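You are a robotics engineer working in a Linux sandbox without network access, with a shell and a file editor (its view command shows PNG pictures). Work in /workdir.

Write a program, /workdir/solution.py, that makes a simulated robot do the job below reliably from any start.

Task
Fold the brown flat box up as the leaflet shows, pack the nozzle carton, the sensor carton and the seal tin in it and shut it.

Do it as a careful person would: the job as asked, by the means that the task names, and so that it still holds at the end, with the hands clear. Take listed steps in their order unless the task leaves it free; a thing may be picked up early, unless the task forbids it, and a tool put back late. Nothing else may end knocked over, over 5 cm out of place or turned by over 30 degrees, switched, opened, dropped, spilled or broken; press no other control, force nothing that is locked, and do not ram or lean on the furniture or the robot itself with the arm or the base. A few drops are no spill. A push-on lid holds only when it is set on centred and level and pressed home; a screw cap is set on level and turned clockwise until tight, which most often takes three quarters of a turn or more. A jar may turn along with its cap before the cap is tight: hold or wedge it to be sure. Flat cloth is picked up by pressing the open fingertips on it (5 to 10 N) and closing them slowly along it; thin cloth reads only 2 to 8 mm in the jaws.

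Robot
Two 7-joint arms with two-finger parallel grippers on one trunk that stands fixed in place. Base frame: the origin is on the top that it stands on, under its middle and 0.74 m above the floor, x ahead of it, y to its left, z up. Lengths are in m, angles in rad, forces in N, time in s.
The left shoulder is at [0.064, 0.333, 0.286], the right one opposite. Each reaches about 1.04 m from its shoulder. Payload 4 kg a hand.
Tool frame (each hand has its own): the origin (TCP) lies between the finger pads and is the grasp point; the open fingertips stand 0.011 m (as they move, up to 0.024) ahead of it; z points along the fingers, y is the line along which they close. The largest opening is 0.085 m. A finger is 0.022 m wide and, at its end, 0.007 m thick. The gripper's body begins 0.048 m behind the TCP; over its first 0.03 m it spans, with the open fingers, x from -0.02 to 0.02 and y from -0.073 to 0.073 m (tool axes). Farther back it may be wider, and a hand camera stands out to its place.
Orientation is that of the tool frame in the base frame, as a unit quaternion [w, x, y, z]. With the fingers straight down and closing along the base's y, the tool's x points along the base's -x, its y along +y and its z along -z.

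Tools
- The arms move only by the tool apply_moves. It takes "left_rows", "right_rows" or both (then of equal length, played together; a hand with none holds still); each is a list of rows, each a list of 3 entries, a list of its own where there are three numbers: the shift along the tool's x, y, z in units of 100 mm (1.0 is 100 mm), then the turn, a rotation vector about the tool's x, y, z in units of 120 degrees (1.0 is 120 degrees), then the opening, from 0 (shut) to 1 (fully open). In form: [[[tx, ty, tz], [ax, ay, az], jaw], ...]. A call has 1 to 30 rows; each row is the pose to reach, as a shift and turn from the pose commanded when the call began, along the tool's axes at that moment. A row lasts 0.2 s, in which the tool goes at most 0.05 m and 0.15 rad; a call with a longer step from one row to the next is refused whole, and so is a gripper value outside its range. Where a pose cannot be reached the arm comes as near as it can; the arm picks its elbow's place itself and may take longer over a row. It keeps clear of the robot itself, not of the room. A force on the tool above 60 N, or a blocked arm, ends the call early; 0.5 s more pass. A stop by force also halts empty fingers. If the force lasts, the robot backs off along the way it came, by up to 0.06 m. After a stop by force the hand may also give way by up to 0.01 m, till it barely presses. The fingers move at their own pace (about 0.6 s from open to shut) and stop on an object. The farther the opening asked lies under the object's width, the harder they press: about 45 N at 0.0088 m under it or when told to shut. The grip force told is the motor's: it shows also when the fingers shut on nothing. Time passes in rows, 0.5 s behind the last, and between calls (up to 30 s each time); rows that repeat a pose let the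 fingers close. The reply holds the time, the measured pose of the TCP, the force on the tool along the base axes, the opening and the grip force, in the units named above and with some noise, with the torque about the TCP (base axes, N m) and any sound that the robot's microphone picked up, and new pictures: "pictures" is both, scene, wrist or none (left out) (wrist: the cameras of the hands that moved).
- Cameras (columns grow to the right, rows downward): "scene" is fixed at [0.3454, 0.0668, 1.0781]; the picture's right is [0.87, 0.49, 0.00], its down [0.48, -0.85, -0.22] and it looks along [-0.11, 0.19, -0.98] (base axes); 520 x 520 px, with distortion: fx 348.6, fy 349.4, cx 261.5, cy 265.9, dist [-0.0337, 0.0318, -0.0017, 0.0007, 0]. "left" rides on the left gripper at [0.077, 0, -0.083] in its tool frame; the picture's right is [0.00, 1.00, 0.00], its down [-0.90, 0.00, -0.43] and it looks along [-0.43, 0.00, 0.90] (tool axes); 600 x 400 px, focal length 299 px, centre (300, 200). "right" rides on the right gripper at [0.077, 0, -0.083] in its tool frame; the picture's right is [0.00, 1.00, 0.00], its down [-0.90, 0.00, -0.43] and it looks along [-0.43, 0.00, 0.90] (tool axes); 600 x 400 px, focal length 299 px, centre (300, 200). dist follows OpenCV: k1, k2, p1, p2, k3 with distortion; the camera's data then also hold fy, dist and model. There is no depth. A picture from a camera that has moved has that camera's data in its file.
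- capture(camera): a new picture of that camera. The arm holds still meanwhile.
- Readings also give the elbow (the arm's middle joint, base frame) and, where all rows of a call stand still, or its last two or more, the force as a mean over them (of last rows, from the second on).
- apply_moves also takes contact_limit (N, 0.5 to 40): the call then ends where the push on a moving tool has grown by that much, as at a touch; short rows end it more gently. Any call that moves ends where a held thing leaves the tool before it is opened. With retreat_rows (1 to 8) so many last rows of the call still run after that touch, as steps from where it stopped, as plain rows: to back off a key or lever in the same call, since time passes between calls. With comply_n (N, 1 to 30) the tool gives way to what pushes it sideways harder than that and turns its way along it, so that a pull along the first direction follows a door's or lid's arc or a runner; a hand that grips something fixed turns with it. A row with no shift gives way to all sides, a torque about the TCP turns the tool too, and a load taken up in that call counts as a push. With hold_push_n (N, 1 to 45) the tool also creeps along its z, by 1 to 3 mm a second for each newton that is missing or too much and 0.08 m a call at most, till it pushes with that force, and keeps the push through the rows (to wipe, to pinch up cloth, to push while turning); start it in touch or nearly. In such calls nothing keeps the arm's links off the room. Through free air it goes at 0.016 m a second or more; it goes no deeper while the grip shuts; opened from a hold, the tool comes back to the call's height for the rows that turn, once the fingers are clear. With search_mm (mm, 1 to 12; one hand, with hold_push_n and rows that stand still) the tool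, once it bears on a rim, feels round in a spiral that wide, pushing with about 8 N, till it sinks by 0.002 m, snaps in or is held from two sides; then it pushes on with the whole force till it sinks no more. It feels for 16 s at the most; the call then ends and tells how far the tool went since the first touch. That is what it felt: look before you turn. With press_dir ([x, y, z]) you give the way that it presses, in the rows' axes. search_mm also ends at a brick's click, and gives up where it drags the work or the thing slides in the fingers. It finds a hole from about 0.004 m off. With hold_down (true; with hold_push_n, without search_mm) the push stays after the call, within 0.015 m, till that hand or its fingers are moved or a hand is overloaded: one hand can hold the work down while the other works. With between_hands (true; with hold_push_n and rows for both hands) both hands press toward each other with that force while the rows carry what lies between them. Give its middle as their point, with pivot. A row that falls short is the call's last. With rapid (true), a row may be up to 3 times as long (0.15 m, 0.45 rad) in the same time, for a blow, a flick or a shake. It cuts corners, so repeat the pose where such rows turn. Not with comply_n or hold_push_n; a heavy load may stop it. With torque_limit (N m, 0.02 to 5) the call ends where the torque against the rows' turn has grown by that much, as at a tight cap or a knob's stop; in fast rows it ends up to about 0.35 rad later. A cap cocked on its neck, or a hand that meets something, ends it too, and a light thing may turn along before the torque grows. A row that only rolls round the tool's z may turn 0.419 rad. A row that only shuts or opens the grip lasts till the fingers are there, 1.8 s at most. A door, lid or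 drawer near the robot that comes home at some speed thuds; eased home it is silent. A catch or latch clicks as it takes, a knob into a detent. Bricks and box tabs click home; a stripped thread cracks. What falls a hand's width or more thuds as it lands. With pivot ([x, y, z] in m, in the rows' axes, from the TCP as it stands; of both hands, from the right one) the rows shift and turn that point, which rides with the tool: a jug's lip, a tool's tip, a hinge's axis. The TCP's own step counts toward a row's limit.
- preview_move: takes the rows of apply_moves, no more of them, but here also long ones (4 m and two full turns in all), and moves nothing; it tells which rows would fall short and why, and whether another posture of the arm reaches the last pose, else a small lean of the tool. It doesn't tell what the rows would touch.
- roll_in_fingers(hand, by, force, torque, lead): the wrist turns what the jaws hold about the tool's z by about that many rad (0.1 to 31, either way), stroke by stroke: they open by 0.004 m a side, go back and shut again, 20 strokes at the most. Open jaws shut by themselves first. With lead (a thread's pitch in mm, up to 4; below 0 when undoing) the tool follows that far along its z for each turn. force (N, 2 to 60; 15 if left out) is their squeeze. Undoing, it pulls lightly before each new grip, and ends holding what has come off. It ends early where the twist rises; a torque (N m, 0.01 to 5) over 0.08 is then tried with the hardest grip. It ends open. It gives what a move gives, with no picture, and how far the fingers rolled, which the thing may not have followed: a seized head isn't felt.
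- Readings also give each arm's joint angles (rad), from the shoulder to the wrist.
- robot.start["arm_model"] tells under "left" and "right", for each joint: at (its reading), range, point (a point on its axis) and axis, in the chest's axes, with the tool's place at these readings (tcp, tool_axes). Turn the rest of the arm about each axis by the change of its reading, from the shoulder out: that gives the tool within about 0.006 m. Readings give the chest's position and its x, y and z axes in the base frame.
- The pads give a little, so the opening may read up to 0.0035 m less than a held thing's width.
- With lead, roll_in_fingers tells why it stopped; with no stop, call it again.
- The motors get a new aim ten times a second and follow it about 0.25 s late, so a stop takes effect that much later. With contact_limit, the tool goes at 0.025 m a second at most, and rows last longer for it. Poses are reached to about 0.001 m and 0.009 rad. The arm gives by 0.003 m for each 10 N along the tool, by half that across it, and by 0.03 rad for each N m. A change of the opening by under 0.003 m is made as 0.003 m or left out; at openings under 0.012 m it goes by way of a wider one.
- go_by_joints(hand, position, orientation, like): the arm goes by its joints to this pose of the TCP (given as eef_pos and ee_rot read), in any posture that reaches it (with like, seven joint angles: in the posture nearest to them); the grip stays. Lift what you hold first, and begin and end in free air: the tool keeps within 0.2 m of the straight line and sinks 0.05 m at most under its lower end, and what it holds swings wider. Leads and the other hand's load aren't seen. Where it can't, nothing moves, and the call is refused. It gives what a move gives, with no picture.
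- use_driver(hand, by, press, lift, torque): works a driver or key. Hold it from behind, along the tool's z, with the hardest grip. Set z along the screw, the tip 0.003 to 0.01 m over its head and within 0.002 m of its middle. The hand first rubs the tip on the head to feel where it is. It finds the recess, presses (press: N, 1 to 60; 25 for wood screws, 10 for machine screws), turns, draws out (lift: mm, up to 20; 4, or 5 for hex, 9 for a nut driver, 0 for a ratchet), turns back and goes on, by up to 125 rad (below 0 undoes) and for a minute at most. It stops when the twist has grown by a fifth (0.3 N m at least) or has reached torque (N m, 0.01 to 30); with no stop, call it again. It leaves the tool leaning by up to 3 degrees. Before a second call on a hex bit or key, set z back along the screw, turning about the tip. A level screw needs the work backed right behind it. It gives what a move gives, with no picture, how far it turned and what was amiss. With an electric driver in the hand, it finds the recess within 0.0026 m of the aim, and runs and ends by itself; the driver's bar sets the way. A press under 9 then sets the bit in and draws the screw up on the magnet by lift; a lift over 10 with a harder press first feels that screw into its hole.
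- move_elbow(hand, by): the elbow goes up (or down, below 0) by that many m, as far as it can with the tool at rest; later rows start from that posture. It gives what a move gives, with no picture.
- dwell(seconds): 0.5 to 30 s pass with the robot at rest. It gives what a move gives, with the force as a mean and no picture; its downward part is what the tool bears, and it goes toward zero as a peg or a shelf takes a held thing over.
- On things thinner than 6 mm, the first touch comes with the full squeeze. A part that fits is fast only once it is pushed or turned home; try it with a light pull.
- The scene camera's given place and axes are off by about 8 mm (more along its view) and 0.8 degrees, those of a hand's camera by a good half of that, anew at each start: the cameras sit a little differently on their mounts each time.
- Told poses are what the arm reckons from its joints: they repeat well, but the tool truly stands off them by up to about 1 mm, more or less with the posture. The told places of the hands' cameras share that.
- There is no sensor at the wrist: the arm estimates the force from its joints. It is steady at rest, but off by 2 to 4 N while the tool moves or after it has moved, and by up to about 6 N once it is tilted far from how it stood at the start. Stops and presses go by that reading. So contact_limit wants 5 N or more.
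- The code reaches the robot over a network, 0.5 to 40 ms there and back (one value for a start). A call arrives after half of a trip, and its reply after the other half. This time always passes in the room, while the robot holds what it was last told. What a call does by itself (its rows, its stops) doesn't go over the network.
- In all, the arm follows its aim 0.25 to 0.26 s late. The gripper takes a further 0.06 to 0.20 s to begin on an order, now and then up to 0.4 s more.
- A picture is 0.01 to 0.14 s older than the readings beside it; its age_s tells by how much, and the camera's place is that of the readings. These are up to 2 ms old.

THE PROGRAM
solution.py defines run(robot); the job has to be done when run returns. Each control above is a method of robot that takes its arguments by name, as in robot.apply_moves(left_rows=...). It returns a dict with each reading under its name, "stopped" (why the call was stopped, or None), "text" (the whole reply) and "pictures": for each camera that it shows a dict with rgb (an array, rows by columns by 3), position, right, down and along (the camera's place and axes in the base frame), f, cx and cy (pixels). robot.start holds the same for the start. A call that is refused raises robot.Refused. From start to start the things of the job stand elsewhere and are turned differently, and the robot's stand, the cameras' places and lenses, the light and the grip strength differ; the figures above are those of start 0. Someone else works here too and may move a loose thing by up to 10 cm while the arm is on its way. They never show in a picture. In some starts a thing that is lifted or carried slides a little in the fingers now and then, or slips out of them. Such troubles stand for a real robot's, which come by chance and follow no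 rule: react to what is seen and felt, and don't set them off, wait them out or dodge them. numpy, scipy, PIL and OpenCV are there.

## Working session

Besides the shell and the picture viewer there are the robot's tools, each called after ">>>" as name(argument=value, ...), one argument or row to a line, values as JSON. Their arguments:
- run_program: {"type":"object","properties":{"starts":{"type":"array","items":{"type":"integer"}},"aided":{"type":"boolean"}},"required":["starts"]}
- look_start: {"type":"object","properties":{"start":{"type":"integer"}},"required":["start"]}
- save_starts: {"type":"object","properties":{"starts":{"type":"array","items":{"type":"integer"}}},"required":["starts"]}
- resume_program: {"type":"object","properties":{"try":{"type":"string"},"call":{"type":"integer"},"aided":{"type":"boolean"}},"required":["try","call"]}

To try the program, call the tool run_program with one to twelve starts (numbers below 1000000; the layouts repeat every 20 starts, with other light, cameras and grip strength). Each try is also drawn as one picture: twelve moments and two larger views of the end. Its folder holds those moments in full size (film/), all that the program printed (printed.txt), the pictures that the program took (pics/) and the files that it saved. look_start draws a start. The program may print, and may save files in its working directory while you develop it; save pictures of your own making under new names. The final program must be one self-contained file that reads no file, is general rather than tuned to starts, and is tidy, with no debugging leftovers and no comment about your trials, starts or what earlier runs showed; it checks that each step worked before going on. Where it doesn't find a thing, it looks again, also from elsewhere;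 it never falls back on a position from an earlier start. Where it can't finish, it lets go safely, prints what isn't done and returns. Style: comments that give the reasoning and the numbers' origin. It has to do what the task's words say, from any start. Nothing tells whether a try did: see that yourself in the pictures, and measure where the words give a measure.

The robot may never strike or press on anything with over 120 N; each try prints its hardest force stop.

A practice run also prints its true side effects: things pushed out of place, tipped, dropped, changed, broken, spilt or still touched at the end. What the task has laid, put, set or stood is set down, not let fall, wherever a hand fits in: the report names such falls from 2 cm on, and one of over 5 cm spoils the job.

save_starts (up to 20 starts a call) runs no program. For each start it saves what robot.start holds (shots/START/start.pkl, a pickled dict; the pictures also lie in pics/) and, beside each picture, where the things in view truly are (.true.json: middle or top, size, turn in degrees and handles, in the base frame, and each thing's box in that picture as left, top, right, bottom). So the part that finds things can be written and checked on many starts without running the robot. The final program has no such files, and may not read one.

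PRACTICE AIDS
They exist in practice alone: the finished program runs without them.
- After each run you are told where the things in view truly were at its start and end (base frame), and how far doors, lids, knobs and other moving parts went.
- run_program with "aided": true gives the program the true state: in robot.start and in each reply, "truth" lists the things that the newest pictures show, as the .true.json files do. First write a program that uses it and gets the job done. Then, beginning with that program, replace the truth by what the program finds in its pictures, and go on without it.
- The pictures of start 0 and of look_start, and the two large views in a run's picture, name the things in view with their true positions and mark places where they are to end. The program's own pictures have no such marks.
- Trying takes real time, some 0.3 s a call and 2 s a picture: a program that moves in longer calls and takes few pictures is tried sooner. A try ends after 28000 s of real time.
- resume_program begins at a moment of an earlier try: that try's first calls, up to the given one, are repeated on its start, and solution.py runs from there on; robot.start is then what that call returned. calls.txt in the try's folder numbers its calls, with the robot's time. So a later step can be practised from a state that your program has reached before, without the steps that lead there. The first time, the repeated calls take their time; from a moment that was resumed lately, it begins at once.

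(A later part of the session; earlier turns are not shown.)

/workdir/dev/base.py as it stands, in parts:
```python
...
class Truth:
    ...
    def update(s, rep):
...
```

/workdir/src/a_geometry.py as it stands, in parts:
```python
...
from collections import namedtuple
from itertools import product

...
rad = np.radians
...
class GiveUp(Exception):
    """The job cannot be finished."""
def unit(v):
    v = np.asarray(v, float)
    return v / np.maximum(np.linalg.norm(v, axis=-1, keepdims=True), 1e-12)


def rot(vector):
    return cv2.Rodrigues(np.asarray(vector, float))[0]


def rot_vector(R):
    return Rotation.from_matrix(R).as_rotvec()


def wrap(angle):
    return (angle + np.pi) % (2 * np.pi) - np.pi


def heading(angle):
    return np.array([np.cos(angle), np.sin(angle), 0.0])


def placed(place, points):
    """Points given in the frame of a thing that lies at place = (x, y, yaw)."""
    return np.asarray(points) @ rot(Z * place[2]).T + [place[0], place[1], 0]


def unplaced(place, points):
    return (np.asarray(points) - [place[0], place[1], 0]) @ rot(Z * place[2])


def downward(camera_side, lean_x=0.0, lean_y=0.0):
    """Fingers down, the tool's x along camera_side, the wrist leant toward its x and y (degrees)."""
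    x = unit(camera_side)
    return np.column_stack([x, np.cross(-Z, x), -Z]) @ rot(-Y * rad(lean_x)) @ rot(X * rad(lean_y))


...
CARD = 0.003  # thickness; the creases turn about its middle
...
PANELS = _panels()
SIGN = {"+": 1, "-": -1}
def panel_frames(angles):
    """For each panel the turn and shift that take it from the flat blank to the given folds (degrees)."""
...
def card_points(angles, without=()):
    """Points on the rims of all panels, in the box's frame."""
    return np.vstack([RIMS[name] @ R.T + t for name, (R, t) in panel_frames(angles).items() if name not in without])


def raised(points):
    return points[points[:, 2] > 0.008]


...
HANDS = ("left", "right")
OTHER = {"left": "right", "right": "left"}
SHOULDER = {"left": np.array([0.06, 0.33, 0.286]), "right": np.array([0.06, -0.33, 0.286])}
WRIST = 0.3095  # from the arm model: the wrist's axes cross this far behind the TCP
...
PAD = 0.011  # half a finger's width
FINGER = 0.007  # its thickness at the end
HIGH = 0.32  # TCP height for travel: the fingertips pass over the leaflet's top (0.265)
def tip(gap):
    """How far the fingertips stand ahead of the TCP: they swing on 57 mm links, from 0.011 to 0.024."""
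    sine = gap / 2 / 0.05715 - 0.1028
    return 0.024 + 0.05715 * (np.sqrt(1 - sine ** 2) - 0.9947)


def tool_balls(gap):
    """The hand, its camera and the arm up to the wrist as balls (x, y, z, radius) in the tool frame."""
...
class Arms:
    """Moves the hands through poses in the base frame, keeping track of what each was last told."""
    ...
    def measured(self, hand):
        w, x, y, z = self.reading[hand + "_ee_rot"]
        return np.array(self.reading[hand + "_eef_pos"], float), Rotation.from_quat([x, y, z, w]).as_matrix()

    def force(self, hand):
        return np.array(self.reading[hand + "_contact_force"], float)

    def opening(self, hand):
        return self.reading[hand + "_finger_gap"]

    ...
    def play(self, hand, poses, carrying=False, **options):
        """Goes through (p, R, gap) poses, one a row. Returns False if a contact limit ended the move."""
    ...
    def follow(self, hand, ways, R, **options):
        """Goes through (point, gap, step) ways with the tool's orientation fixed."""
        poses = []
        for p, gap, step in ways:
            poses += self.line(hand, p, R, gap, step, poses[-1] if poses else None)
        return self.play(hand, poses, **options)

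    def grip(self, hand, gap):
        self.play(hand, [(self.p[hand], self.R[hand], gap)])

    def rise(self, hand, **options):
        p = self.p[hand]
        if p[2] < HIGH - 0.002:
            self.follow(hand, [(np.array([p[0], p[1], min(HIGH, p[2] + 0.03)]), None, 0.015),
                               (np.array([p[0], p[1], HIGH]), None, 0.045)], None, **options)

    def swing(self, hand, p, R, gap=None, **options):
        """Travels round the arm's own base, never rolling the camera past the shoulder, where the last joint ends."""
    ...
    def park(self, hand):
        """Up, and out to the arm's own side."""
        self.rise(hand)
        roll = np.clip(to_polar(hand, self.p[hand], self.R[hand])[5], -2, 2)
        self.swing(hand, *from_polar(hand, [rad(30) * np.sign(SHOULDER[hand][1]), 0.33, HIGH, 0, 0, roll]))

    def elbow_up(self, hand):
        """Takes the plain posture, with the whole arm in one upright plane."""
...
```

```bash
cd /workdir/src && cat > c_plan.py <<'E'


# ---------------------------------------------------------------------------------------------
# Strokes: what a hand does to the card, in the box's frame. Each comes in many variants (spot,
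# roll, lean), since the arm bases, the mast and the leaflet leave room for only some of them.
# ---------------------------------------------------------------------------------------------

Stroke = namedtuple("Stroke", "ways R cost")  # ways: (TCP, opening, step a row)

BITE = 0.006  # the finger is sent this far past a cut edge; the arm gives, and pushes with about 10 N
PRESS = 0.008  # the holding hand is sent this far under the card's face, for about 20 N
HOLD_GAP = 0.06  # two fingertips this far apart keep the blank from turning


def fingertip_path(crease, outward, track, R):
    """TCP ways that lead the shut fingers' lower leading corner along (out from the crease, height, step)."""
    to_tcp = -tip(0) * R[:, 2] + outward * PAD + Z * FINGER * abs(R[2, 1])
    return [(crease * [1, 1, 0] + outward * out + Z * height + to_tcp, 0.0, step) for out, height, step in track]


def lift_track(length):
    """Flat card offers only its cut edge. Friction there carries it up to 45 degrees; then it rides on the finger."""
    track = [(length + 0.010, 0.07, 0.04), (length + 0.010, 0.01, 0.015), (length + 0.010, 0.0003, 0.004),
             (length - BITE, 0.0003, 0.002)]
    for angle in rad([2, 4, 6, 9, 12, 16, 20, 25, 30, 35, 40, 45]):
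        track.append(((length - BITE) * np.cos(angle), 0.0003 + length * np.sin(angle), 0.005))
    return track


def face_track(radius, angles):
    """Where the outer face of a panel lies, that far from its crease, at these folds."""
    return [(radius * np.cos(a) + CARD / 2 * np.sin(a), radius * np.sin(a) + CARD / 2 * (1 - np.cos(a)), 0.007)
            for a in rad(angles)]


def pushes(name, spots, track):
    """The narrow side of the fingers leads: it is flat right down to the bench, which their back is not."""
    panel = PANELS[name]
    along = np.abs(np.cross(panel.outward, Z))
    strokes = []
    for spot, side, lean in product(spots, (1, -1), (0, 10, -10, 20, -20)):
        R = downward(panel.outward * side, 0, lean)
        ways = fingertip_path(panel.crease + along * spot, panel.outward, track, R)
        strokes.append(Stroke(ways, R, 0.0003 * abs(lean) + 0.03 * abs(spot)))
    return strokes


def flap_strokes(name, length, spots, until):
    """Lifts a flat panel, bends it on to until, and follows it back so that it doesn't flick."""
    over = list(np.linspace(90, until, 8))
    track = lift_track(length) + face_track(0.73 * length, over + [until] + over[-2::-2] + [80])
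    return pushes(name, spots, track + [(track[-1][0], 0.07, 0.015)])


def front_strokes():
    """The front wall comes up by the far edge of the inner wall, between or on the tabs."""
    strokes = []
    for spots, length in (((-0.012, 0, 0.012), 0.105), ((-0.047, 0.047), 0.108)):
        track = lift_track(length) + [(0.0, 0.068, 0.007), (0.07, 0.068, 0.01), (0.075, 0.12, 0.02)]
        strokes += pushes("front", spots, track)
    return strokes


def ear_strokes(name, until):
    """The side wall stands, so the ear swings about an upright crease and the finger walks it round."""
    side, outward = SIGN[name[-1]] * X, PANELS[name].outward
    crease = side * 0.0865 + outward * 0.078 + Z * 0.022
    strokes = []
    for roll, lean in product(rad(np.arange(0, 360, 45)), (0, 12, -12, 22)):
        R = downward(heading(roll), lean)
        # The corners of the pads, at the fingers' end and level with the ear's upper edge.
        corners = np.array(list(product((-PAD, PAD), (-FINGER, FINGER), (0, -0.027)))) @ R.T
        round_ = []
        for a in rad([-30, *np.linspace(-15, until, 14)]):
            ear, face = outward * np.cos(a) - side * np.sin(a), side * np.cos(a) + outward * np.sin(a)
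            round_.append(crease + 0.039 * ear + (CARD / 2 - (corners @ face).min()) * face - tip(0) * R[:, 2])
        points = round_ + round_[-2:6:-1]
        ways = [(points[0] + Z * 0.05, 0.0, 0.04), (points[0], 0.0, 0.012)] + [(p, 0.0, 0.009) for p in points[1:]]
        strokes.append(Stroke(ways + [(points[-1] + Z * 0.05, 0.0, 0.015)], R, 0.0003 * abs(lean)))
    return strokes


def roll_strokes():
    """The inner finger lays the inner wall over and presses it down; the outer one backs the front wall."""
    wall = -0.083  # the front wall's outer face, when upright
    strokes = []
    for spot, side, lean in product((0, -0.03, 0.03), (1, -1), (0, 10, -10, 20, -20)):
        R = downward(X * side, lean)

        def way(inner_finger, height, gap, step):
            low = np.array([spot, wall + inner_finger - gap / 2, height + PAD * abs(R[2, 0])])
            return low - tip(gap) * R[:, 2], gap, step

        ways = [way(-0.095, 0.12, 0.0, 0.04), way(-0.095, 0.06, 0.0, 0.015), way(-0.02, 0.06, 0.0, 0.008),
                way(-0.02, 0.062, 0.02, 0.005), way(-0.02, 0.062, 0.044, 0.004), way(0.04, 0.062, 0.044, 0.006),
                way(0.04, 0.02, 0.044, 0.004)]
        ways += [way(gap - 0.002, 0.016, gap, 0.002) for gap in (0.036, 0.03, 0.024, 0.018, 0.012)]
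        strokes.append(Stroke(ways, R, 0.0003 * abs(lean) + 0.1 * abs(spot)))
    return strokes


def holds(x_range, y_range, obstacles):
    """Both fingertips pressed on the card within these bounds, clear of the card that stands or will rise."""
    tree, balls = cKDTree(obstacles), tool_balls(HOLD_GAP)
    strokes = []
    for roll, lean in product(rad(np.arange(0, 360, 45)), (0, 12, -12, 24, -24)):
        R = downward(heading(roll), lean)
        spread = np.abs(R[:2, 1]) * (HOLD_GAP + FINGER) / 2
        for x, y in product(np.linspace(x_range[0] + spread[0], x_range[1] - spread[0], 4),
                            np.linspace(y_range[0] + spread[1], y_range[1] - spread[1], 4)):
            p = np.array([x, y, CARD + PAD * abs(R[2, 0])]) - tip(HOLD_GAP) * R[:, 2]
            column = np.vstack([p + Z * up + balls[:, :3] @ R.T for up in (0, 0.02, 0.04)])
            if (tree.query(column)[0] - np.tile(balls[:, 3], 3)).min() > 0.005:
                ways = [(p + Z * 0.06, HOLD_GAP, 0.04), (p + Z * 0.005, HOLD_GAP, 0.012), (p - Z * PRESS, HOLD_GAP, 0.003)]
                strokes.append(Stroke(ways, R, 0.0002 * abs(lean)))
    return strokes


def swept(angles, name, folds):
    """The card that stands, and the room that one panel passes through."""
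    return raised(np.vstack([card_points({**angles, name: fold}) for fold in folds]))


# ---------------------------------------------------------------------------------------------
# Choosing among the variants. A margin is the least room left, in m.
# ---------------------------------------------------------------------------------------------

ROOMY = 0.02  # more room than this counts for nothing
ITEM_HEIGHT = 0.02
ITEMS = {"nozzle carton": (0.075, 0.044), "sensor carton": (0.085, 0.034), "seal tin": (0.051, 0.051)}


class Room:
    """What stands on the bench besides the box."""

    def __init__(self):
        self.leaflet = None  # middle of its front edge, and the way in which it leans back
        self.bench = None  # x from, x to, y from, y to
        self.items = {}  # name: place

    def robot_distance(self, points):
        """To the arm bases and the mast, which leans back by 1 in 4; all are about 0.1 across."""
        x, y, z = np.moveaxis(points, -1, 0)
        bases = np.maximum(np.hypot(x - 0.06, np.abs(y) - 0.33), z - 0.3)
        return np.minimum(bases, np.hypot(x + 0.25 * z, y)) - 0.05

    def leaflet_distance(self, points):
        """It is 0.42 wide, 0.193 deep and 0.265 tall, and its face slopes back by 0.52 in 1."""
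        depth, across, z = np.moveaxis(unplaced(self.leaflet, points), -1, 0)
        return np.maximum.reduce([np.abs(across) - 0.21, (0.52 * z - depth) / 1.127, z - 0.265, depth - 0.193])

    def item_distance(self, points, name):
        local = np.abs(unplaced(self.items[name], points)) - [*np.array(ITEMS[name]) / 2, ITEM_HEIGHT]
        return local.max(axis=-1)

    def hand_distance(self, points, items):
        # The robot's own guard keeps 0.008 more. The pegboard stands beyond the limits in x, before or behind.
        x = points[..., 0]
        return np.minimum.reduce([self.robot_distance(points) - 0.008, self.leaflet_distance(points), 0.56 - x, x + 0.27]
                                 + [self.item_distance(points, name) for name in items])


class Variants:
    """The variants of a stroke, with the room that each takes up on its way, and down and up from travel height."""

    def __init__(self, strokes):
        self.strokes = strokes
        self.cost = np.array([s.cost for s in strokes])
        self.camera = np.array([s.R[:, 0] for s in strokes])
        self.spot = np.array([s.ways[len(s.ways) // 2][0] for s in strokes])
        balls, wrists = [], []
        for ways, R, _ in strokes:
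            poses = [ways[i][:2] for i in self._telling(ways=strokes[0].ways)]
            poses += [(np.array([p[0], p[1], z]), gap) for p, gap, _ in (ways[0], ways[-1])[:1 + (len(ways) > 3)]
                      for z in (0.16, 0.24, HIGH)]
            balls.append(np.vstack([np.column_stack([p + tool_balls(gap)[:, :3] @ R.T, tool_balls(gap)[:, 3]])
                                    for p, gap in poses]))
            wrists.append([p - WRIST * R[:, 2] for p, _ in poses])
        self.balls, self.wrists = np.array(balls), np.array(wrists)

    @staticmethod
    def _telling(ways):
        chosen = [0]
        for i, (p, _, _) in enumerate(ways):
            if min(np.linalg.norm(p - ways[j][0]) for j in chosen) > 0.025:
                chosen.append(i)
        lowest = int(np.argmin([p[2] for p, _, _ in ways]))
        return sorted({*chosen, lowest})

    def reach(self, hand, place):
        """The elbow folds till the wrist is 0.245 from the shoulder; the last joint ends with the camera toward it."""
        arm = placed(place, self.wrists) - SHOULDER[hand]
        distance = np.linalg.norm(arm, axis=-1)
        facing = np.einsum("kni,ki->kn", unit(arm[..., :2]), unit(self.camera @ rot(Z * place[2]).T[:, :2]))
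        margins = [(np.hypot(arm[..., 0], arm[..., 1]) - 0.24) / 2, (0.72 - distance) / 2, (facing + 0.9) / 10]
        return np.minimum.reduce(margins).min(axis=1)

    def margins(self, hand, place, room, items):
        margin = np.minimum(self.reach(hand, place), ROOMY)
        able = margin > 0
        balls = self.balls[able]
        margin[able] = np.minimum(
            margin[able], (room.hand_distance(placed(place, balls[..., :3]), items) - balls[..., 3]).min(axis=1, initial=1))
        return margin


def to_segment(points, start, ends):
    """Distances on the bench plan from points (j, n, 2) to the segments from start to ends (k, 2), least over n."""
    way = ends - start
    offset = points - start
    along = np.clip(offset @ way.T / (way ** 2).sum(-1), 0, 1)
    return np.linalg.norm(offset[:, :, None] - along[..., None] * way, axis=-1).min(axis=1)


Plan = namedtuple("Plan", "score margin hand stroke hold")


class Fold:
    """A stroke of one hand while the other holds the box down."""

    def __init__(self, strokes, holding, push, obstacles):
        self.work, self.hold, self.obstacles = Variants(strokes), Variants(holding), obstacles
        still = self.hold.balls[:, :len(tool_balls(0)) * 2]
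        self.apart = np.array([self._apart(balls, still) for balls in self.work.balls])
        self.cost = self.work.cost[:, None] + self.hold.cost
        if push is not None:
            # A push that passes the holding fingers far off would turn the blank under them.
            lever = np.abs((self.work.spot[:, None] - self.hold.spot) @ np.cross(push, Z))
            self.cost = self.cost + 0.05 * lever + np.maximum(lever - 0.04, 0)

    @staticmethod
    def _apart(moving, still):
        moving = moving[moving[:, 3] > 0.015]
        still = still[:, still[0, :, 3] > 0.015]
        square = (still[..., :3] ** 2).sum(-1)[..., None] + (moving[:, :3] ** 2).sum(-1) - 2 * still[..., :3] @ moving[:, :3].T
        return (np.sqrt(np.maximum(square, 0)) - still[..., 3:] - moving[:, 3]).min(axis=(1, 2))

    def plan(self, place, room, items):
        best = Plan(-1, -1, None, None, None)
        for hand in HANDS:
            other = OTHER[hand]
            work = self.work.margins(hand, place, room, items)
            j = np.flatnonzero(work > 0)
            if not len(j):
                continue
            hold = self.hold.margins(other, place, room, items)
            k = np.flatnonzero(hold > 0)
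            if not len(k):
                continue
            # The forearms run from the wrists toward their bases, and may neither cross nor pass the other wrist.
            moving = placed(place, self.work.wrists[j])[..., :2]
            still = placed(place, self.hold.wrists[k, 0])[:, :2]
            forearms = np.minimum(to_segment(moving, SHOULDER[other][:2], still),
                                  to_segment(still[:, None], SHOULDER[hand][:2], moving[:, 0]).T) - 0.105
            forearms[np.sign(SHOULDER[hand][1]) * (moving[:, :1, 1] - still[:, 1]) < -0.09] = -1
            margin = np.minimum.reduce([self.apart[np.ix_(j, k)], forearms, np.minimum(work[j, None], hold[k])])
            score = np.where(margin > 0, margin - self.cost[np.ix_(j, k)], -1)
            a, b = np.unravel_index(np.argmax(score), score.shape)
            if score[a, b] > best.score:
                best = Plan(score[a, b], margin[a, b], hand, self.work.strokes[j[a]], self.hold.strokes[k[b]])
        return best


BASE = (-0.072, 0.072), (-0.066, 0.066)  # where fingertips are well on the base
LID = (-0.068, 0.068), (0.145, 0.27)


def fold_for(name, angles):
    """The fold that brings this panel up, with the others as they now stand."""
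    kind, outward = name.strip("+-"), PANELS[name].outward
    if kind == "side":
        obstacles = swept(angles, name, range(15, 165, 15))
        return Fold(flap_strokes(name, 0.0492, (0, -0.03, 0.03, -0.06, 0.06), SIDE_TO), holds(*BASE, obstacles), outward, obstacles)
    if kind.endswith("ear"):
        obstacles = swept(angles, name, range(0, 150, 15))
        return Fold(ear_strokes(name, EAR_TO), holds(*BASE, obstacles), None, obstacles)
    if kind == "front":
        obstacles = swept(angles, name, range(15, 105, 15))
        return Fold(front_strokes(), holds(*BASE, obstacles), outward, obstacles)
    if kind == "inner":
        obstacles = swept({**angles, "front": 90, "top": 60}, name, range(-60, 105, 15))
        return Fold(roll_strokes(), holds(BASE[0], (-0.01, 0.1), obstacles), None, obstacles)
    obstacles = swept(angles, name, range(15, 180, 15))
    spots = (0.014, -0.012, 0.04) if kind == "wing" else (0, -0.025, 0.025, -0.05, 0.05)
    return Fold(flap_strokes(name, 0.0413 if kind == "wing" else 0.0406, spots, 172), holds(*LID, obstacles), outward, obstacles)


SIDE_TO = 158
EAR_TO = 140
E
cd /workdir && cat > dev/maps.py <<'E'
import time
exec(open('src/a_geometry.py').read()); exec(open('src/c_plan.py').read())
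room=Room(); room.leaflet=(0.33,0.0,0.0)
ang={}
for name in ['side+','side-','front ear+','front ear-','back ear+','back ear-','front','inner','wing+','wing-','flap']:
    t=time.time(); F=fold_for(name,ang); t1=time.time()-t
    print(name,len(F.work.strokes),len(F.hold.strokes),F.work.balls.shape,F.hold.balls.shape,'%.1fs'%t1)
    t=time.time(); n=0
    for x in (0.21,0.18,0.15,0.12):
        row=[]
        for y in np.arange(-0.25,0.26,0.05):
            p=F.plan((x,y,np.pi),room,[]); n+=1
            row.append('   . ' if p.hand is None else '%4.0f%s'%(p.score*1000,p.hand[0]))
        print('  ',x,''.join(row))
    print('   %.1f ms each'%((time.time()-t)/n*1000))
    ang[name]={'side':88,'front ear':74,'back ear':74,'front':45}.get(name.strip('+-'),90)
    if name=='inner': ang.update(front=90,top=90)
E
python3 dev/maps.py
```

```text
side+ 50 330 (50, 234, 4) (330, 108, 4) 1.8s
   0.21    9l  14l  15l  14l   3l   .    3r  14r  15r  14r   9r
   0.18   10l  13l  15l  13l   4l   .    4r  13r  15r  13r  10r
   0.15   10l  13l  15l  10l  -6l   .   -6r  10r  15r  13r  10r
   0.12   10l  14l  16l  14l  -5l   .   -5r  14r  16r  14r  10r
   7.3 ms each
side- 50 190 (50, 234, 4) (190, 108, 4) 0.7s
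   0.21  -11r   .    .    .    .    .    .    .    .    .  -11l
   0.18    .    .    .    .    .    .    .    .    .    .    . 
   0.15    .    .  -31r -23l  -5l  -6r  -5r -23r -31l   .    . 
   0.12    .    .  -31r -21l -13l -13l -13r -21r -31l   .    . 
   5.0 ms each
front ear+ 32 230 (32, 234, 4) (230, 108, 4) 1.1s
   0.21   11l   6l   5l  10l  14l   7l  13r   4r   .    .    . 
   0.18   14l   5l   .    .    9l   4l  12r  11r   .    .    . 
   0.15    8l   8l   .    .    .    7r  12r  12r   .    .    . 
   0.12   -2l  -2l   .    .    .    4r   8r   1r  -5r   .    . 
   8.4 ms each
front ear- 32 217 (32, 234, 4) (217, 108, 4) 1.4s
   0.21   -6l  -6l  -6l  -2r   5l   5l   3l   1l  10l  13l  13l
   0.18    .    2r   9r  10r  12l  12l   4l   7r   1l  13l  13l
   0.15   -5r   9r   9r  14r  12l  11l   6l   7r -10l   6l   4l
   0.12   -3r   9r   8r  14r  12l  12r   7l   2r   3l   .    . 
   12.0 ms each
back ear+ 32 205 (32, 234, 4) (205, 108, 4) 0.7s
   0.21    .    .    .    4l  13l   7r  14r  14r   7r   6r   9r
   0.18    .    .    .   11l  12l   4r   9r   .    .    5r  11r
   0.15    .    .    .   12l  12l   7l   .    .    .    8r   8r
   0.12    .    .   -7l   1l   4l   4l   .    .    .   -2r  -2r
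   3.5 ms each
back ear- 32 190 (32, 234, 4) (190, 108, 4) 0.5s
   0.21   13r  13r  10r   1r   0r   3r   3r  -0r  -0r  -0r  -0r
   0.18   11r  13r   1r   7l   4r  12r  12r  10l   9l   2l   . 
   0.15    4r   6r -10r   7l   6r  10r  12r  10l   9l   9l  -5l
   0.12    .    .    3r   0r   1r   6r  10r   8l   8l   9l  -3l
   5.4 ms each
front 50 142 (50, 252, 4) (142, 108, 4) 0.6s
   0.21    8l   5l   6l  12l  11l  14l  13l  12l  11l  12l  12l
   0.18    9l   1l   6l   2l  10l  11l  11l  11l  11l  11l  11l
   0.15   -1l   8l   8l  -2l   6l  10l   1l  -3l  -3l  -2l  -3l
   0.12    .   -5l   7l  -5l   2l  -3l   .    .    .    .    . 
   4.4 ms each
inner 30 78 (30, 216, 4) (78, 108, 4) 0.3s
   0.21   13l   7l   8l  15l  13l  12l  14l   9l   6l  11l  11l
   0.18   -1l   .   -8l   1l   9l  12l  11l   6l   3l   4l   3l
   0.15    .    .    .   -5l   1l   5l  -1l   .    .    .    . 
   0.12    .    .    .   -8l  -1l  -2l   .    .    .    .    . 
   2.5 ms each
wing+ 30 358 (30, 234, 4) (358, 108, 4) 1.2s
   0.21  -60r   .    .    .    .   11l  14l  15l   8l  -7r  -3l
   0.18  -24r   .    .    .    .   11l  14l  13l   2l   .    . 
   0.15  -23r   .    .    .    .   11l  17l  16l   .    .    . 
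   0.12    .    .    .    .    .   12l  16l  15l   .    .    . 
   3.8 ms each
wing- 30 232 (30, 234, 4) (232, 108, 4) 0.7s
   0.21  -19r  -7r   0r  -7r   .    .    .    .    .    .    . 
   0.18  -33r -37r -33r   .    .    .    .    .    .    .    . 
   0.15    .    .  -96r   .    .    .    .  -48r -19l   1l  -5r
   0.12    .    .    .    .    .   -2r   4r   8r   7r   1l   7l
   3.4 ms each
flap 50 164 (50, 234, 4) (164, 108, 4) 0.7s
   0.21    7r   9r   9r   8r   8r   8r   8r   8r   9r   8r   5r
   0.18   -1r  -6r   6r   7r   7r   7r   7r   7r   8r   7r   3r
   0.15    .   -8r  -5r  -2r  -2r  -2r  -1r   2r   7r   6r  -0r
   0.12    .    .    .    .    .    .    .    .   -1r   2r  -1r
   3.7 ms each
```

```bash
cd /workdir && python3 - <<'E'
s=open('src/c_plan.py').read()
i=s.index('def fold_for(')
s=s[:i]+'''SIDE_TO = 158
EAR_TO = 140
SIDES = ("side+", "side-")
EARS = ("front ear+", "front ear-", "back ear+", "back ear-")
LID_PARTS = ("wing+", "wing-", "flap")
TRAY = {**dict.fromkeys(SIDES + ("front", "top", "inner"), 90), **dict.fromkeys(EARS, 80)}


@lru_cache(None)
def fold_for(name):
    """The fold that brings this panel up, whichever of its fellows stand already."""
    outward = PANELS[name].outward
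    walls = dict.fromkeys(SIDES, 86)
    ears = {**walls, **dict.fromkeys(EARS, 75)}
    if name in SIDES:
        obstacles = swept(walls, name, range(15, 165, 15))
        strokes = flap_strokes(name, 0.0492, (0, -0.03, 0.03, -0.06, 0.06), SIDE_TO)
        return Fold(strokes, holds(*BASE, obstacles), outward, swept({}, name, range(15, 165, 15)))
    if name in EARS:
        obstacles = swept(ears, name, range(0, 150, 15))
        return Fold(ear_strokes(name, EAR_TO), holds(*BASE, obstacles), None, swept(walls, name, (0, 30, 60)))
    if name == "front":
        obstacles = swept(ears, name, range(15, 105, 15))
        return Fold(front_strokes(), holds(*BASE, obstacles), outward, obstacles)
    if name == "inner":
        obstacles = swept({**ears, "front": 90, "top": 60}, name, range(-60, 105, 15))
        return Fold(roll_strokes(), holds(BASE[0], (-0.01, 0.1), obstacles), None, swept(ears, "front", (45, 90)))
    obstacles = swept({**TRAY, **dict.fromkeys(LID_PARTS, 90)}, name, range(15, 180, 15))
    if name == "flap":
        strokes = flap_strokes(name, 0.0406, (0, -0.025, 0.025, -0.05, 0.05), 172)
    else:
        strokes = flap_strokes(name, 0.0413, (0.014, -0.012, 0.04), 172)
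    return Fold(strokes, holds(*LID, obstacles), outward, swept(TRAY, name, range(15, 105, 15)))


@lru_cache(None)
def pinches(name):
    """Grips on a standing side wall, by which the box is slid."""
    strokes = []
    for spot, side, lean in product((0, -0.04, 0.04), (1, -1), (0, 15, -15, 30, -30)):
        R = downward(Y * side, lean)
        p = np.array([SIGN[name[-1]] * 0.0865, spot, 0.026 + PAD * abs(R[2, 0])]) - tip(0) * R[:, 2]
        strokes.append(Stroke([(p + Z * 0.06, 0.04, 0.04), (p, 0.04, 0.012)], R, 0.0002 * abs(lean) + 0.05 * abs(spot)))
    return Variants(strokes)


def card_margin(points, place, room, items):
    """Room round the card. Flat card slips under the rims of the arm bases and the mast; standing card does not."""
    points = placed(place, points)
    x0, x1, y0, y1 = room.bench
    corners = placed(place, PANELS["base"].outline)
    margins = [room.robot_distance(raised(points)).min(initial=1), room.leaflet_distance(points).min(),
               (corners[:, :2] - [x0, y0]).min() + 0.005, ([x1, y1] - corners[:, :2]).min() + 0.005]
    return min(margins + [room.item_distance(points, name).min() for name in items])


def between(a, b, fraction):
    return np.array(a) + fraction * np.array([b[0] - a[0], b[1] - a[1], wrap(b[2] - a[2])])


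def plan_slide(walls, points, start, end, room, items):
    """The hand and the grip that can slide the box from start to end, if any."""
    stages = [between(start, end, f) for f in np.linspace(0, 1, 7)]
    at_start = card_margin(points, start, room, items)
    if min(card_margin(points, place, room, items) for place in stages[1:]) < min(0.004, at_start - 0.001):
        return None
    best = Plan(-1, -1, None, None, None)
    for wall, hand in product(walls, HANDS):
        variants = pinches(wall)
        margin = np.min([variants.margins(hand, place, room, items) for place in stages], axis=0)
        score = np.where(margin > 0.003, margin - variants.cost, -1)
        if score.max() > best.score:
            best = Plan(score.max(), margin[score.argmax()], hand, variants.strokes[score.argmax()], None)
    return best if best.hand else None
'''
open('src/c_plan.py','w').write(s)
s=open('src/a_geometry.py').read()
s=s.replace("from itertools import product","from functools import lru_cache\nfrom itertools import product")
open('src/a_geometry.py','w').write(s)
E
cat > src/d_job.py <<'E'


# ---------------------------------------------------------------------------------------------
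# The job
# ---------------------------------------------------------------------------------------------

GOOD = 0.003  # a plan with this score is worth taking without moving the box first


class Job:
    def __init__(self, robot):
        self.robot = robot
        self.arms = Arms(robot)
        self.room = Room()
        self.place = None
        self.angles = {}

    def start(self):
        for hand in HANDS:
            self.arms.rise(hand)
        for hand in sorted(HANDS, key=lambda h: -abs(self.arms.p[h][1])):
            self.arms.park(hand)
            self.arms.elbow_up(hand)

    def in_world(self, stroke, place=None):
        place = self.place if place is None else place
        return [(placed(place, p), gap, step) for p, gap, step in stroke.ways], rot(Z * place[2]) @ stroke.R

    def hover(self, hand, stroke, place=None):
        ways, R = self.in_world(stroke, place)
        p, gap, _ = ways[0]
        self.arms.rise(hand)
        self.arms.swing(hand, np.array([p[0], p[1], HIGH]), R, gap)

    def perform(self, hand, stroke, place=None, **options):
        return self.arms.follow(hand, *self.in_world(stroke, place), **options)

    def plan_fold(self, name, place):
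        fold, items = fold_for(name), list(self.room.items)
        room_for_card = card_margin(fold.obstacles, place, self.room, items)
        if room_for_card < 0.002:
            return Plan(-1, -1, None, None, None)
        return fold.plan(place, self.room, items)

    def fold(self, name, plan):
        hand, holder = plan.hand, OTHER[plan.hand]
        log("fold", name, hand, "score %.4f margin %.4f" % plan[:2], "lean", plan.stroke.R[:, 2].round(2), plan.hold.R[:, 2].round(2), "hold", plan.hold.ways[-1][0].round(3), "at", plan.stroke.ways[2 % len(plan.stroke.ways)][0].round(3))
        self.arms.park(hand)
        self.hover(holder, plan.hold)
        self.perform(holder, plan.hold)
        log("   hold force", self.arms.force(holder))
        self.hover(hand, plan.stroke)
        self.perform(hand, plan.stroke)
        if name == "inner":
            self.arms.grip(hand, 0.0)
            log("   squeezed", self.arms.opening(hand), self.arms.sounds, self.arms.force(hand))
            self.peek("squeezed")
            self.arms.grip(hand, 0.03)
        self.arms.rise(hand)
        self.arms.park(hand)
        self.arms.rise(holder)
        self.look(holder)

    def slide(self, plan, end):
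        hand, arms = plan.hand, self.arms
        log("slide", np.round(self.place, 3), "->", np.round(end, 3), hand, plan.score)
        arms.park(OTHER[hand])
        self.hover(hand, plan.stroke)
        self.perform(hand, plan.stroke)
        arms.grip(hand, 0.0)
        if not 0.0005 < arms.opening(hand) < 0.008:
            log("opening", arms.opening(hand))
        p, R = plan.stroke.ways[-1][0], plan.stroke.R
        count = int(np.hypot(*np.subtract(end, self.place)[:2]) / 0.012 + abs(wrap(end[2] - self.place[2])) / 0.05) + 2
        stages = [between(self.place, end, f) for f in np.arange(1, count + 1) / count]
        arms.play(hand, [(placed(place, p), rot(Z * place[2]) @ R, 0.0) for place in stages], carrying=True)
        arms.grip(hand, 0.04)
        arms.rise(hand)
        self.place = np.array(end)
        self.look(hand)

    def move_for(self, names, later):
        """Slides the box to where one of these folds can be made, and as many as may be of those that follow."""
        items = list(self.room.items)
        points = card_points(self.angles)
        walls = [name for name in SIDES if self.angles.get(name, 0) > 60]
        square = np.round(self.place[2] / np.pi) * np.pi
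        found = []
        for x, y, turn in product(np.arange(0.06, 0.29, 0.015), np.arange(-0.25, 0.26, 0.025), rad([0, 12, -12])):
            place = np.array([x, y, square + turn])
            if card_margin(points, place, self.room, items) < 0.008:
                continue
            scores = [self.plan_fold(name, place).score for name in names]
            if max(scores) < -0.02:
                continue
            worth = max(scores) + sum(0.01 for s in scores if s > GOOD + 0.003)
            if min(scores) > GOOD:
                for name in later:
                    if self.plan_fold(name, place).score > GOOD + 0.003:
                        worth += 0.004
            found.append((worth - 0.02 * np.hypot(x - self.place[0], y - self.place[1]) - 0.005 * abs(turn), place))
        for _, place in sorted(found, key=lambda f: -f[0])[:60]:
            plan = plan_slide(walls, points, self.place, place, self.room, items)
            if plan:
                return self.slide(plan, place)
        raise GiveUp("no room to fold the " + " or ".join(names))

    def fold_all(self, names, later=()):
        names = list(names)
        moved = False
        while names:
            plans = {name: self.plan_fold(name, self.place) for name in names}
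            name = max(plans, key=lambda n: plans[n].score)
            stuck = moved or not any(self.angles.get(side, 0) > 60 for side in SIDES)
            if plans[name].score > GOOD or (stuck and plans[name].hand):
                self.fold(name, plans[name])
                names.remove(name)
                moved = False
            else:
                self.move_for(names, later)
                moved = True
E
cat > dev/aided.py <<'E'


import time
T0 = time.time()
def log(*a): print('[%3.0f]' % (time.time() - T0), *a, flush=True)
np.set_printoptions(precision=4, suppress=True, linewidth=200)
NAMES = {'right side': 'side+', 'left side': 'side-', 'right front ear': 'front ear+', 'left front ear': 'front ear-', 'right back ear': 'back ear+', 'left back ear': 'back ear-',
         'front wall': 'front', 'wall top': 'top', 'inner wall': 'inner', 'back wall': 'back', 'lid': 'lid', 'right lid wing': 'wing+', 'left lid wing': 'wing-', 'lid flap': 'flap'}
def read_truth(rep):
    place, angles, items, leaflet = None, {}, {}, None
    T = {t['name'].replace('brown flat box', 'box').replace('box ', ''): t for t in rep.get('truth') or []}
    for n, t in T.items():
        if n in NAMES: angles[NAMES[n]] = t['now']
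        if n in ITEMS: items[n] = np.array([*t['centre'][:2], rad(t['yaw'])])
        if n == 'leaflet':
            a = rad(t['yaw'] + 90); leaflet = np.array([*(np.array(t['centre'][:2]) - 0.0965 * heading(a)[:2]), a])
    if 'box' in T:
        t = T['box']; A = [np.zeros(2)]; B = [np.array(t['centre'][:2])]
        fr = panel_frames(angles)
        for n, k in NAMES.items():
            if n in T and (PANELS[k].parent == 'base' or PANELS[k].parent in angles and k in ('lid', 'top') or (k in ('flap', 'wing+', 'wing-') and 'lid' in angles and 'back' in angles)):
                R, s = fr[k]; A.append((R @ PANELS[k].crease + s)[:2]); B.append(np.array(T[n]['pivot'][:2]))
        A, B = np.array(A), np.array(B); yaw = rad(t['yaw'])
        if len(A) > 2:
            a, b = A - A.mean(0), B - B.mean(0)
            yaw += np.clip(wrap(np.arctan2((a[:, 0] * b[:, 1] - a[:, 1] * b[:, 0]).sum(), (a * b).sum()) - yaw), -rad(0.5), rad(0.5))
        c = B.mean(0) - (rot(Z * yaw)[:2, :2] @ A.mean(0))
        place = np.array([*c, yaw])
        if t.get('tilt'): log('   TILT', t['tilt'])
    return place, angles, items, leaflet
def fmt(angles): return ' '.join('%s=%.0f' % (k.replace(' ', '_'), v) for k, v in sorted(angles.items()) if abs(v) > 1.5)

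def view_pose(eye, target, camera_side):
    along = unit(np.asarray(target, float) - eye)
    down = -np.asarray(camera_side, float); down = unit(down - along * (down @ along))
    a = rad(13); Ct = np.column_stack([[0, 1, 0], [-np.cos(a), 0, -np.sin(a)], [-np.sin(a), 0, np.cos(a)]])
    R = np.column_stack([np.cross(down, along), down, along]) @ Ct.T
    return np.asarray(eye) - R @ np.array([0.077, 0, -0.083]), R

class Aided(Job):
    def take(self, rep):
        place, angles, items, leaflet = read_truth(rep)
        if place is not None: self.place = place
        self.angles.update(angles); self.room.items.update(items)
        if leaflet is not None: self.room.leaflet = leaflet
        return angles
    def peek(self, tag):
        seen = {}
        for c in ('left', 'right', 'scene'):
            if c == 'scene' or self.arms.p[c][2] < 0.3: seen.update(self.take(self.robot.capture(camera=c)))
        log('   peek', tag, self.place, fmt(seen))
    def look(self, hand):
        self.arms.park(OTHER[hand]); self.arms.rise(hand)
        c = placed(self.place, [0, 0.06, 0])
        R = downward(X); p = np.array([max(c[0] + 0.03, 0.25), c[1], HIGH])
        if np.hypot(*(p - SHOULDER[hand])[:2]) < 0.26: p[0] = 0.32
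        self.arms.swing(hand, p, R)
        self.take(self.robot.capture(camera=hand))
        log('   look t=%.0f' % self.arms.reading['time'], self.place, fmt(self.angles), self.arms.sounds); self.arms.sounds = ''
E
cat > dev/t9.py <<'E'
def run(robot):
    job = Aided(robot)
    job.room.leaflet = (-0.1, 0, np.pi); job.room.bench = (-0.3, 0.36, -0.6, 0.6)
    job.take(robot.start)
    job.start()
    job.look('left')
    job.fold_all(SIDES, EARS + ('front', 'inner'))
    job.fold_all(EARS, ('front', 'inner'))
    job.fold_all(['front'], ['inner'])
    job.fold_all(['inner'])
E
cat > mk.sh <<'E'
#!/bin/sh
cd /workdir && cat src/a_geometry.py src/c_plan.py src/d_job.py dev/aided.py "$@" > solution.py
E
chmod +x mk.sh; ./mk.sh dev/t9.py
```

```text
(no output)
```

>>> run_program(
  starts=[2],
  aided=true,
)

```text
start 2: the program crashed; ended at 232 s after 80 calls; force stops 0; side effects: kit box is still touched; picture: runs/018_start2/film.png
truly, at the start (base frame, m): brown flat box middle [0.218, -0.082, 0.002], turned -4.0 degrees; nozzle carton middle [0.22, -0.401, 0.01], turned 21.0 degrees; brown flat box inside top [0.218, -0.08, 0.003], turned -4.0 degrees; seal tin middle [0.001, -0.168, 0.01], turned 114.0 degrees; brown flat box right front ear middle [0.321, -0.198, 0.002], turned to -0.0 degrees (shut 90.0, open 0.0); brown flat box right back ear middle [0.337, 0.015, 0.002], turned to 0.0 degrees (shut 90.0, open 0.0); brown flat box right lid wing middle [0.335, 0.12, 0.002], turned to 0.0 degrees (shut 90.0, open 0.0); brown flat box right side middle [0.329, -0.091, 0.002], turned to 0.0 degrees (shut 90.0, open 0.0); brown flat box inner wall middle [0.206, -0.243, 0.002], turned to 0.0 degrees (shut 90.0, open 0.0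); brown flat box wall top middle [0.208, -0.216, 0.002], turned to -0.0 degrees (shut 90.0, open 0.0); brown flat box front wall middle [0.21, -0.188, 0.002], turned to -0.0 degrees (shut 90.0, open 0.0); brown flat box back wall middle [0.227, 0.024, 0.002], turned to -0.0 degrees (shut 90.0, open 0.0); brown flat box lid middle [0.234, 0.125, 0.002], turned to 0.0 degrees (shut 90.0, open 0.0)
truly, at the end (base frame, m): brown flat box middle [0.218, -0.082, 0.002], turned -4.0 degrees; nozzle carton middle [0.22, -0.401, 0.01], turned 21.0 degrees; brown flat box inside top [0.218, -0.081, 0.003], turned -4.0 degrees; sensor carton middle [0.19, 0.428, 0.01], turned -68.0 degrees; seal tin middle [-0.02, -0.241, 0.01], turned 109.0 degrees; brown flat box right side middle [0.329, -0.091, 0.002], turned to 0.0 degrees (shut 90.0, open 0.0); brown flat box front wall middle [0.21, -0.188, 0.002], turned to 0.0 degrees (shut 90.0, open 0.0); brown flat box back wall middle [0.226, 0.024, 0.002], turned to 0.0 degrees (shut 90.0, open 0.0); brown flat box right front ear middle [0.321, -0.198, 0.002], turned to 0.0 degrees (shut 90.0, open 0.0); brown flat box wall top middle [0.208, -0.216, 0.002], turned to -0.0 degrees (shut 90.0, open 0.0); brown flat box right back ear middle [0.337, 0.015, 0.002], turned to 0.0 degrees (shut 90.0, open 0.0); brown flat box left side middle [0.108, -0.074, 0.002], turned to 0.0 degrees (shut 90.0, open 0.0); brown flat box inner wall middle [0.206, -0.244, 0.002], turned to -0.0 degrees (shut 90.0, open 0.0); brown flat box left front ear middle [0.099, -0.181, 0.002], turned to 0.0 degrees (shut 90.0, open 0.0); brown flat box left back ear middle [0.116, 0.031, 0.002], turned to 0.0 degrees (shut 90.0, open 0.0); brown flat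 box lid middle [0.234, 0.124, 0.002], turned to -0.0 degrees (shut 90.0, open 0.0)
truly, parts that move: brown flat box right front ear turns from 90 (shut) to 0 (open) degrees: -0 at the start, -0 to -0 on the way, 0 at the end; brown flat box right back ear turns from 90 (shut) to 0 (open) degrees: 0 at the start, 0 to 0 on the way, 0 at the end; brown flat box right lid wing turns from 90 (shut) to 0 (open) degrees: 0 at the start, 0 to 0 on the way, 0 at the end; brown flat box right side turns from 90 (shut) to 0 (open) degrees: 0 at the start, 0 to 0 on the way, 0 at the end; brown flat box inner wall turns from 90 (shut) to 0 (open) degrees: 0 at the start, 0 to 0 on the way, -0 at the end; brown flat box wall top turns from 90 (shut) to 0 (open) degrees: -0 at the start, -0 to -0 on the way, -0 at the end; brown flat box front wall turns from 90 (shut) to 0 (open) degrees: -0 at the start, -0 to -0 on the way, 0 at the end; brown flat box back wall turns from 90 (shut) to 0 (open) degrees: -0 at the start, -0 to 0.1 on the way, 0 at the end
e 0.0171 margin 0.0200 lean [ 0.  0. -1.] [ 0.21 -0.   -0.98] hold [-0.028 -0.011  0.016] at [0.157 0.    0.024]
[ 34]    hold force [ 0.1  2.  14.2]
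[ 95]    look t=59 [ 0.2173 -0.0823 -0.0777]  
[ 95] fold side- left score 0.0048 margin 0.0127 lean [ 0.  0. -1.] [-0.41  0.   -0.91] hold [ 0.032 -0.032  0.017] at [-0.157 -0.06   0.024]
[107]    hold force [-1.6 -1.9 23.7]
[175]    look t=105 [ 0.218  -0.0822 -0.0768]  
[178] fold front ear+ right score 0.0164 margin 0.0200 lean [-0.21  0.   -0.98] [ 0.  0. -1.] hold [-0.024 -0.011  0.014] at [ 0.115 -0.112  0.045]
[193]    hold force [-1.6  4.  11. ]
[244]    look t=148 [ 0.2183 -0.0823 -0.0765]  
[244] fold back ear+ left score 0.0164 margin 0.0200 lean [-0.21  0.   -0.98] [ 0.  0. -1.] hold [-0.024  0.011  0.014] at [0.115 0.112 0.045]
[260]    hold force [-1.1 -0.4 21.8]
[311]    look t=192 [ 0.2183 -0.0823 -0.0765]  
[311] fold back ear- left score 0.0152 margin 0.0200 lean [ 0.  0. -1.] [-0.41  0.   -0.91] hold [ 0.032 -0.011  0.017] at [-0.111  0.112  0.046]
[319]    hold force [-2.8 -1.2 19.5]
[366]    look t=222 [ 0.2183 -0.0823 -0.0765]  
[366] fold front ear- left score 0.0116 margin 0.0200 lean [ 0.15 -0.15 -0.98] [-0.41  0.   -0.91] hold [ 0.032 -0.011  0.017] at [-0.114 -0.108  0.045]
[372]    hold force [-1.5 -2.  19.5]
Traceback (most recent call last):
  File "solution.py", line 821, in run
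    job.fold_all(EARS, ('front', 'inner'))
    ~~~~~~~~~~~~^^^^^^^^^^^^^^^^^^^^^^^^^^
  File "solution.py", line 749, in fold_all
    self.fold(name, plans[name])
    ~~~~~~~~~^^^^^^^^^^^^^^^^^^^
  File "solution.py", line 685, in fold
    self.hover(hand, plan.stroke)
    ~~~~~~~~~~^^^^^^^^^^^^^^^^^^^
  File "solution.py", line 666, in hover
    self.arms.swing(hand, np.array([p[0], p[1], HIGH]), R, gap)
    ~~~~~~~~~~~~~~~^^^^^^^^^^^^^^^^^^^^^^^^^^^^^^^^^^^^^^^^^^^^
  File "solution.py", line 276, in swing
    self.play(hand, [(*from_polar(hand, a + (b - a) * i / count), gap) for i in range(1, count + 1)], **options)
    ~~~~~~~~~^^^^^^^^^^^^^^^^^^^^^^^^^^^^^^^^^^^^^^^^^^^^^^^^^^^^^^^^^^^^^^^^^^^^^^^^^^^^^^^^^^^^^^^^^^^^^^^^^^^
  File "solution.py", line 238, in play
    raise Snag(stopped or f"the {hand} hand did not reach its pose")
<run_path>.Snag: the left hand did not reach its pose
```

View /workdir/runs/018_start2/film.png

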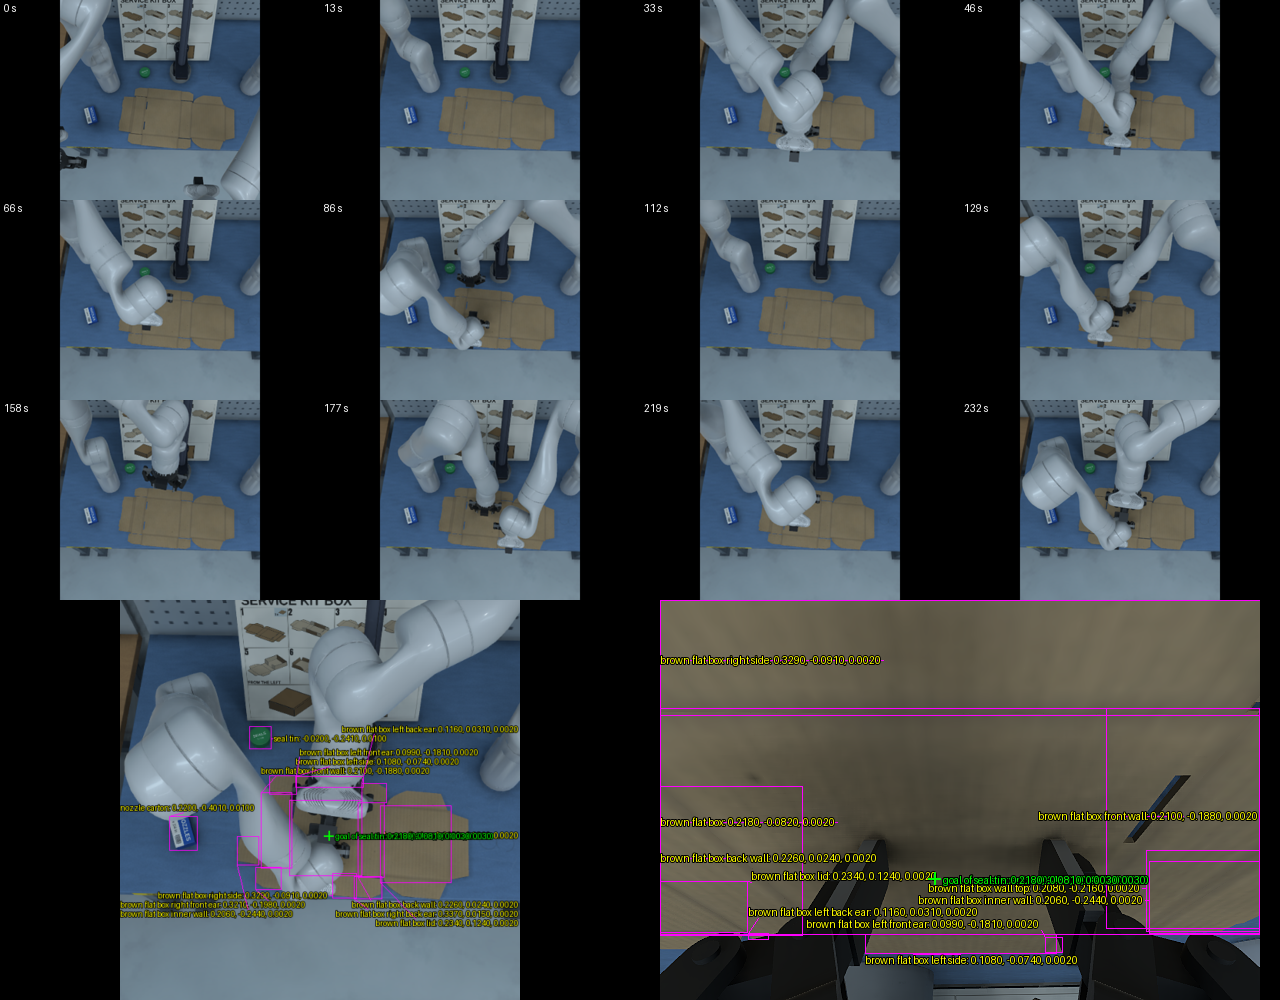

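```bash
cd /workdir && head -5 runs/018_start2/printed.txt; head -30 runs/018_start2/calls.txt; uptime; ps aux --sort=-%cpu | head -5
```

```text
[ 19]    look t=17 [ 0.2183 -0.082  -0.0785]  
[ 21] fold side+ right score 0.0171 margin 0.0200 lean [ 0.  0. -1.] [ 0.21 -0.   -0.98] hold [-0.028 -0.011  0.016] at [0.157 0.    0.024]
[ 34]    hold force [ 0.1  2.  14.2]
[ 95]    look t=59 [ 0.2173 -0.0823 -0.0777]  
[ 95] fold side- left score 0.0048 margin 0.0127 lean [ 0.  0. -1.] [-0.41  0.   -0.91] hold [ 0.032 -0.032  0.017] at [-0.157 -0.06   0.024]
1 1.1 s apply_moves
2 2.5 s apply_moves
3 4.1 s apply_moves
4 7.5 s go_by_joints
5 11.4 s apply_moves
6 12.6 s go_by_joints
7 13.3 s apply_moves
8 17.2 s apply_moves
9 17.2 s capture
10 19.7 s apply_moves
11 25.0 s apply_moves
12 28.7 s apply_moves
13 33.0 s apply_moves
14 39.6 s apply_moves
15 45.7 s apply_moves
16 47.6 s apply_moves
17 50.1 s apply_moves
18 51.1 s apply_moves
19 53.2 s apply_moves
20 54.0 s apply_moves
21 59.3 s apply_moves
22 59.3 s capture
23 63.6 s apply_moves
24 66.3 s apply_moves
25 70.0 s apply_moves
26 76.7 s apply_moves
27 78.4 s apply_moves
28 85.7 s apply_moves
29 91.8 s apply_moves
30 94.5 s apply_moves
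 13:57:50 up  1:39,  0 users,  load average: 0.02, 0.04, 0.00
USER       PID %CPU %MEM    VSZ   RSS TTY      STAT START   TIME COMMAND
root         1  0.3  0.3  66732 14572 ?        S<Ll 12:18   0:19 /process_api --firecracker-init --addr 0.0.0.0:2024 --max-ws-buffer-size 32768 --block-local-connections --log-vsock-port 5002 --control-vsock-port 5001 --listen-vsock-port 2024 --tcp-readiness-only --auth-required
root      2272  0.1  0.0      0     0 ?        I    13:56   0:00 [kdamond.0]
root      2120  0.0  0.0      0     0 ?        I    13:37   0:00 [kworker/1:1-cgroup_pidlist_destroy]
```

```bash
cd /workdir && cat >> dev/aided.py <<'E'

class Timed:
    def __init__(s, r): s.r = r; s.start = r.start; s.Refused = r.Refused; s.t = r.start['time']; s.n = 0; s.loud = False
    def __getattr__(s, k):
        f = getattr(s.r, k)
        def g(**kw):
            t = time.time(); rep = f(**kw); s.n += 1
            rows = kw.get('left_rows') or kw.get('right_rows') or []
            h = 'left' if 'left_rows' in kw else 'right'
            if s.loud and 'time' in rep:
                log('      #%d' % s.n, k, h if rows else '', len(rows), 'sim %.1f real %.1f' % (rep['time'] - s.t, time.time() - t), rep.get(h + '_eef_pos') if rows else '', rep.get(h + '_contact_force') if rows else '', np.round(rep.get(h + '_joint angles'), 1) if rows else '')
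            for line in rep['text'].split('\n'):
                if 'out of reach' in line or 'heard' in line or 'stopped' in line: log('   !! #%d' % s.n, line[:230])
            s.t = rep.get('time', s.t)
            return rep
        return g
E
cat > dev/t9.py <<'E'
def run(robot):
    robot = Timed(robot); robot.loud = True
    job = Aided(robot)
    job.room.leaflet = (-0.1, 0, np.pi); job.room.bench = (-0.3, 0.36, -0.6, 0.6)
    job.take(robot.start)
    job.start()
    job.look('left')
    plan = job.plan_fold('side+', job.place)
    hand, holder = plan.hand, OTHER[plan.hand]
    job.arms.park(hand); job.hover(holder, plan.hold); job.perform(holder, plan.hold)
    job.hover(hand, plan.stroke)
    ways, R = job.in_world(plan.stroke)
    for a, b in [(0, 3), (3, 4), (4, 6), (6, 9), (9, 16), (16, 17), (17, 25), (25, 99)]:
        job.arms.follow(hand, ways[a:b], R, pictures='wrist')
        p, Rm = job.arms.measured(hand)
        log('err', ((p - job.arms.p[hand]) * 1000).round(1), np.degrees(rot_vector(Rm @ R.T)).round(2), 'gap', job.arms.opening(hand), fmt(job.take(job.arms.reading)))
E
./mk.sh dev/t9.py
```

```text
(no output)
```

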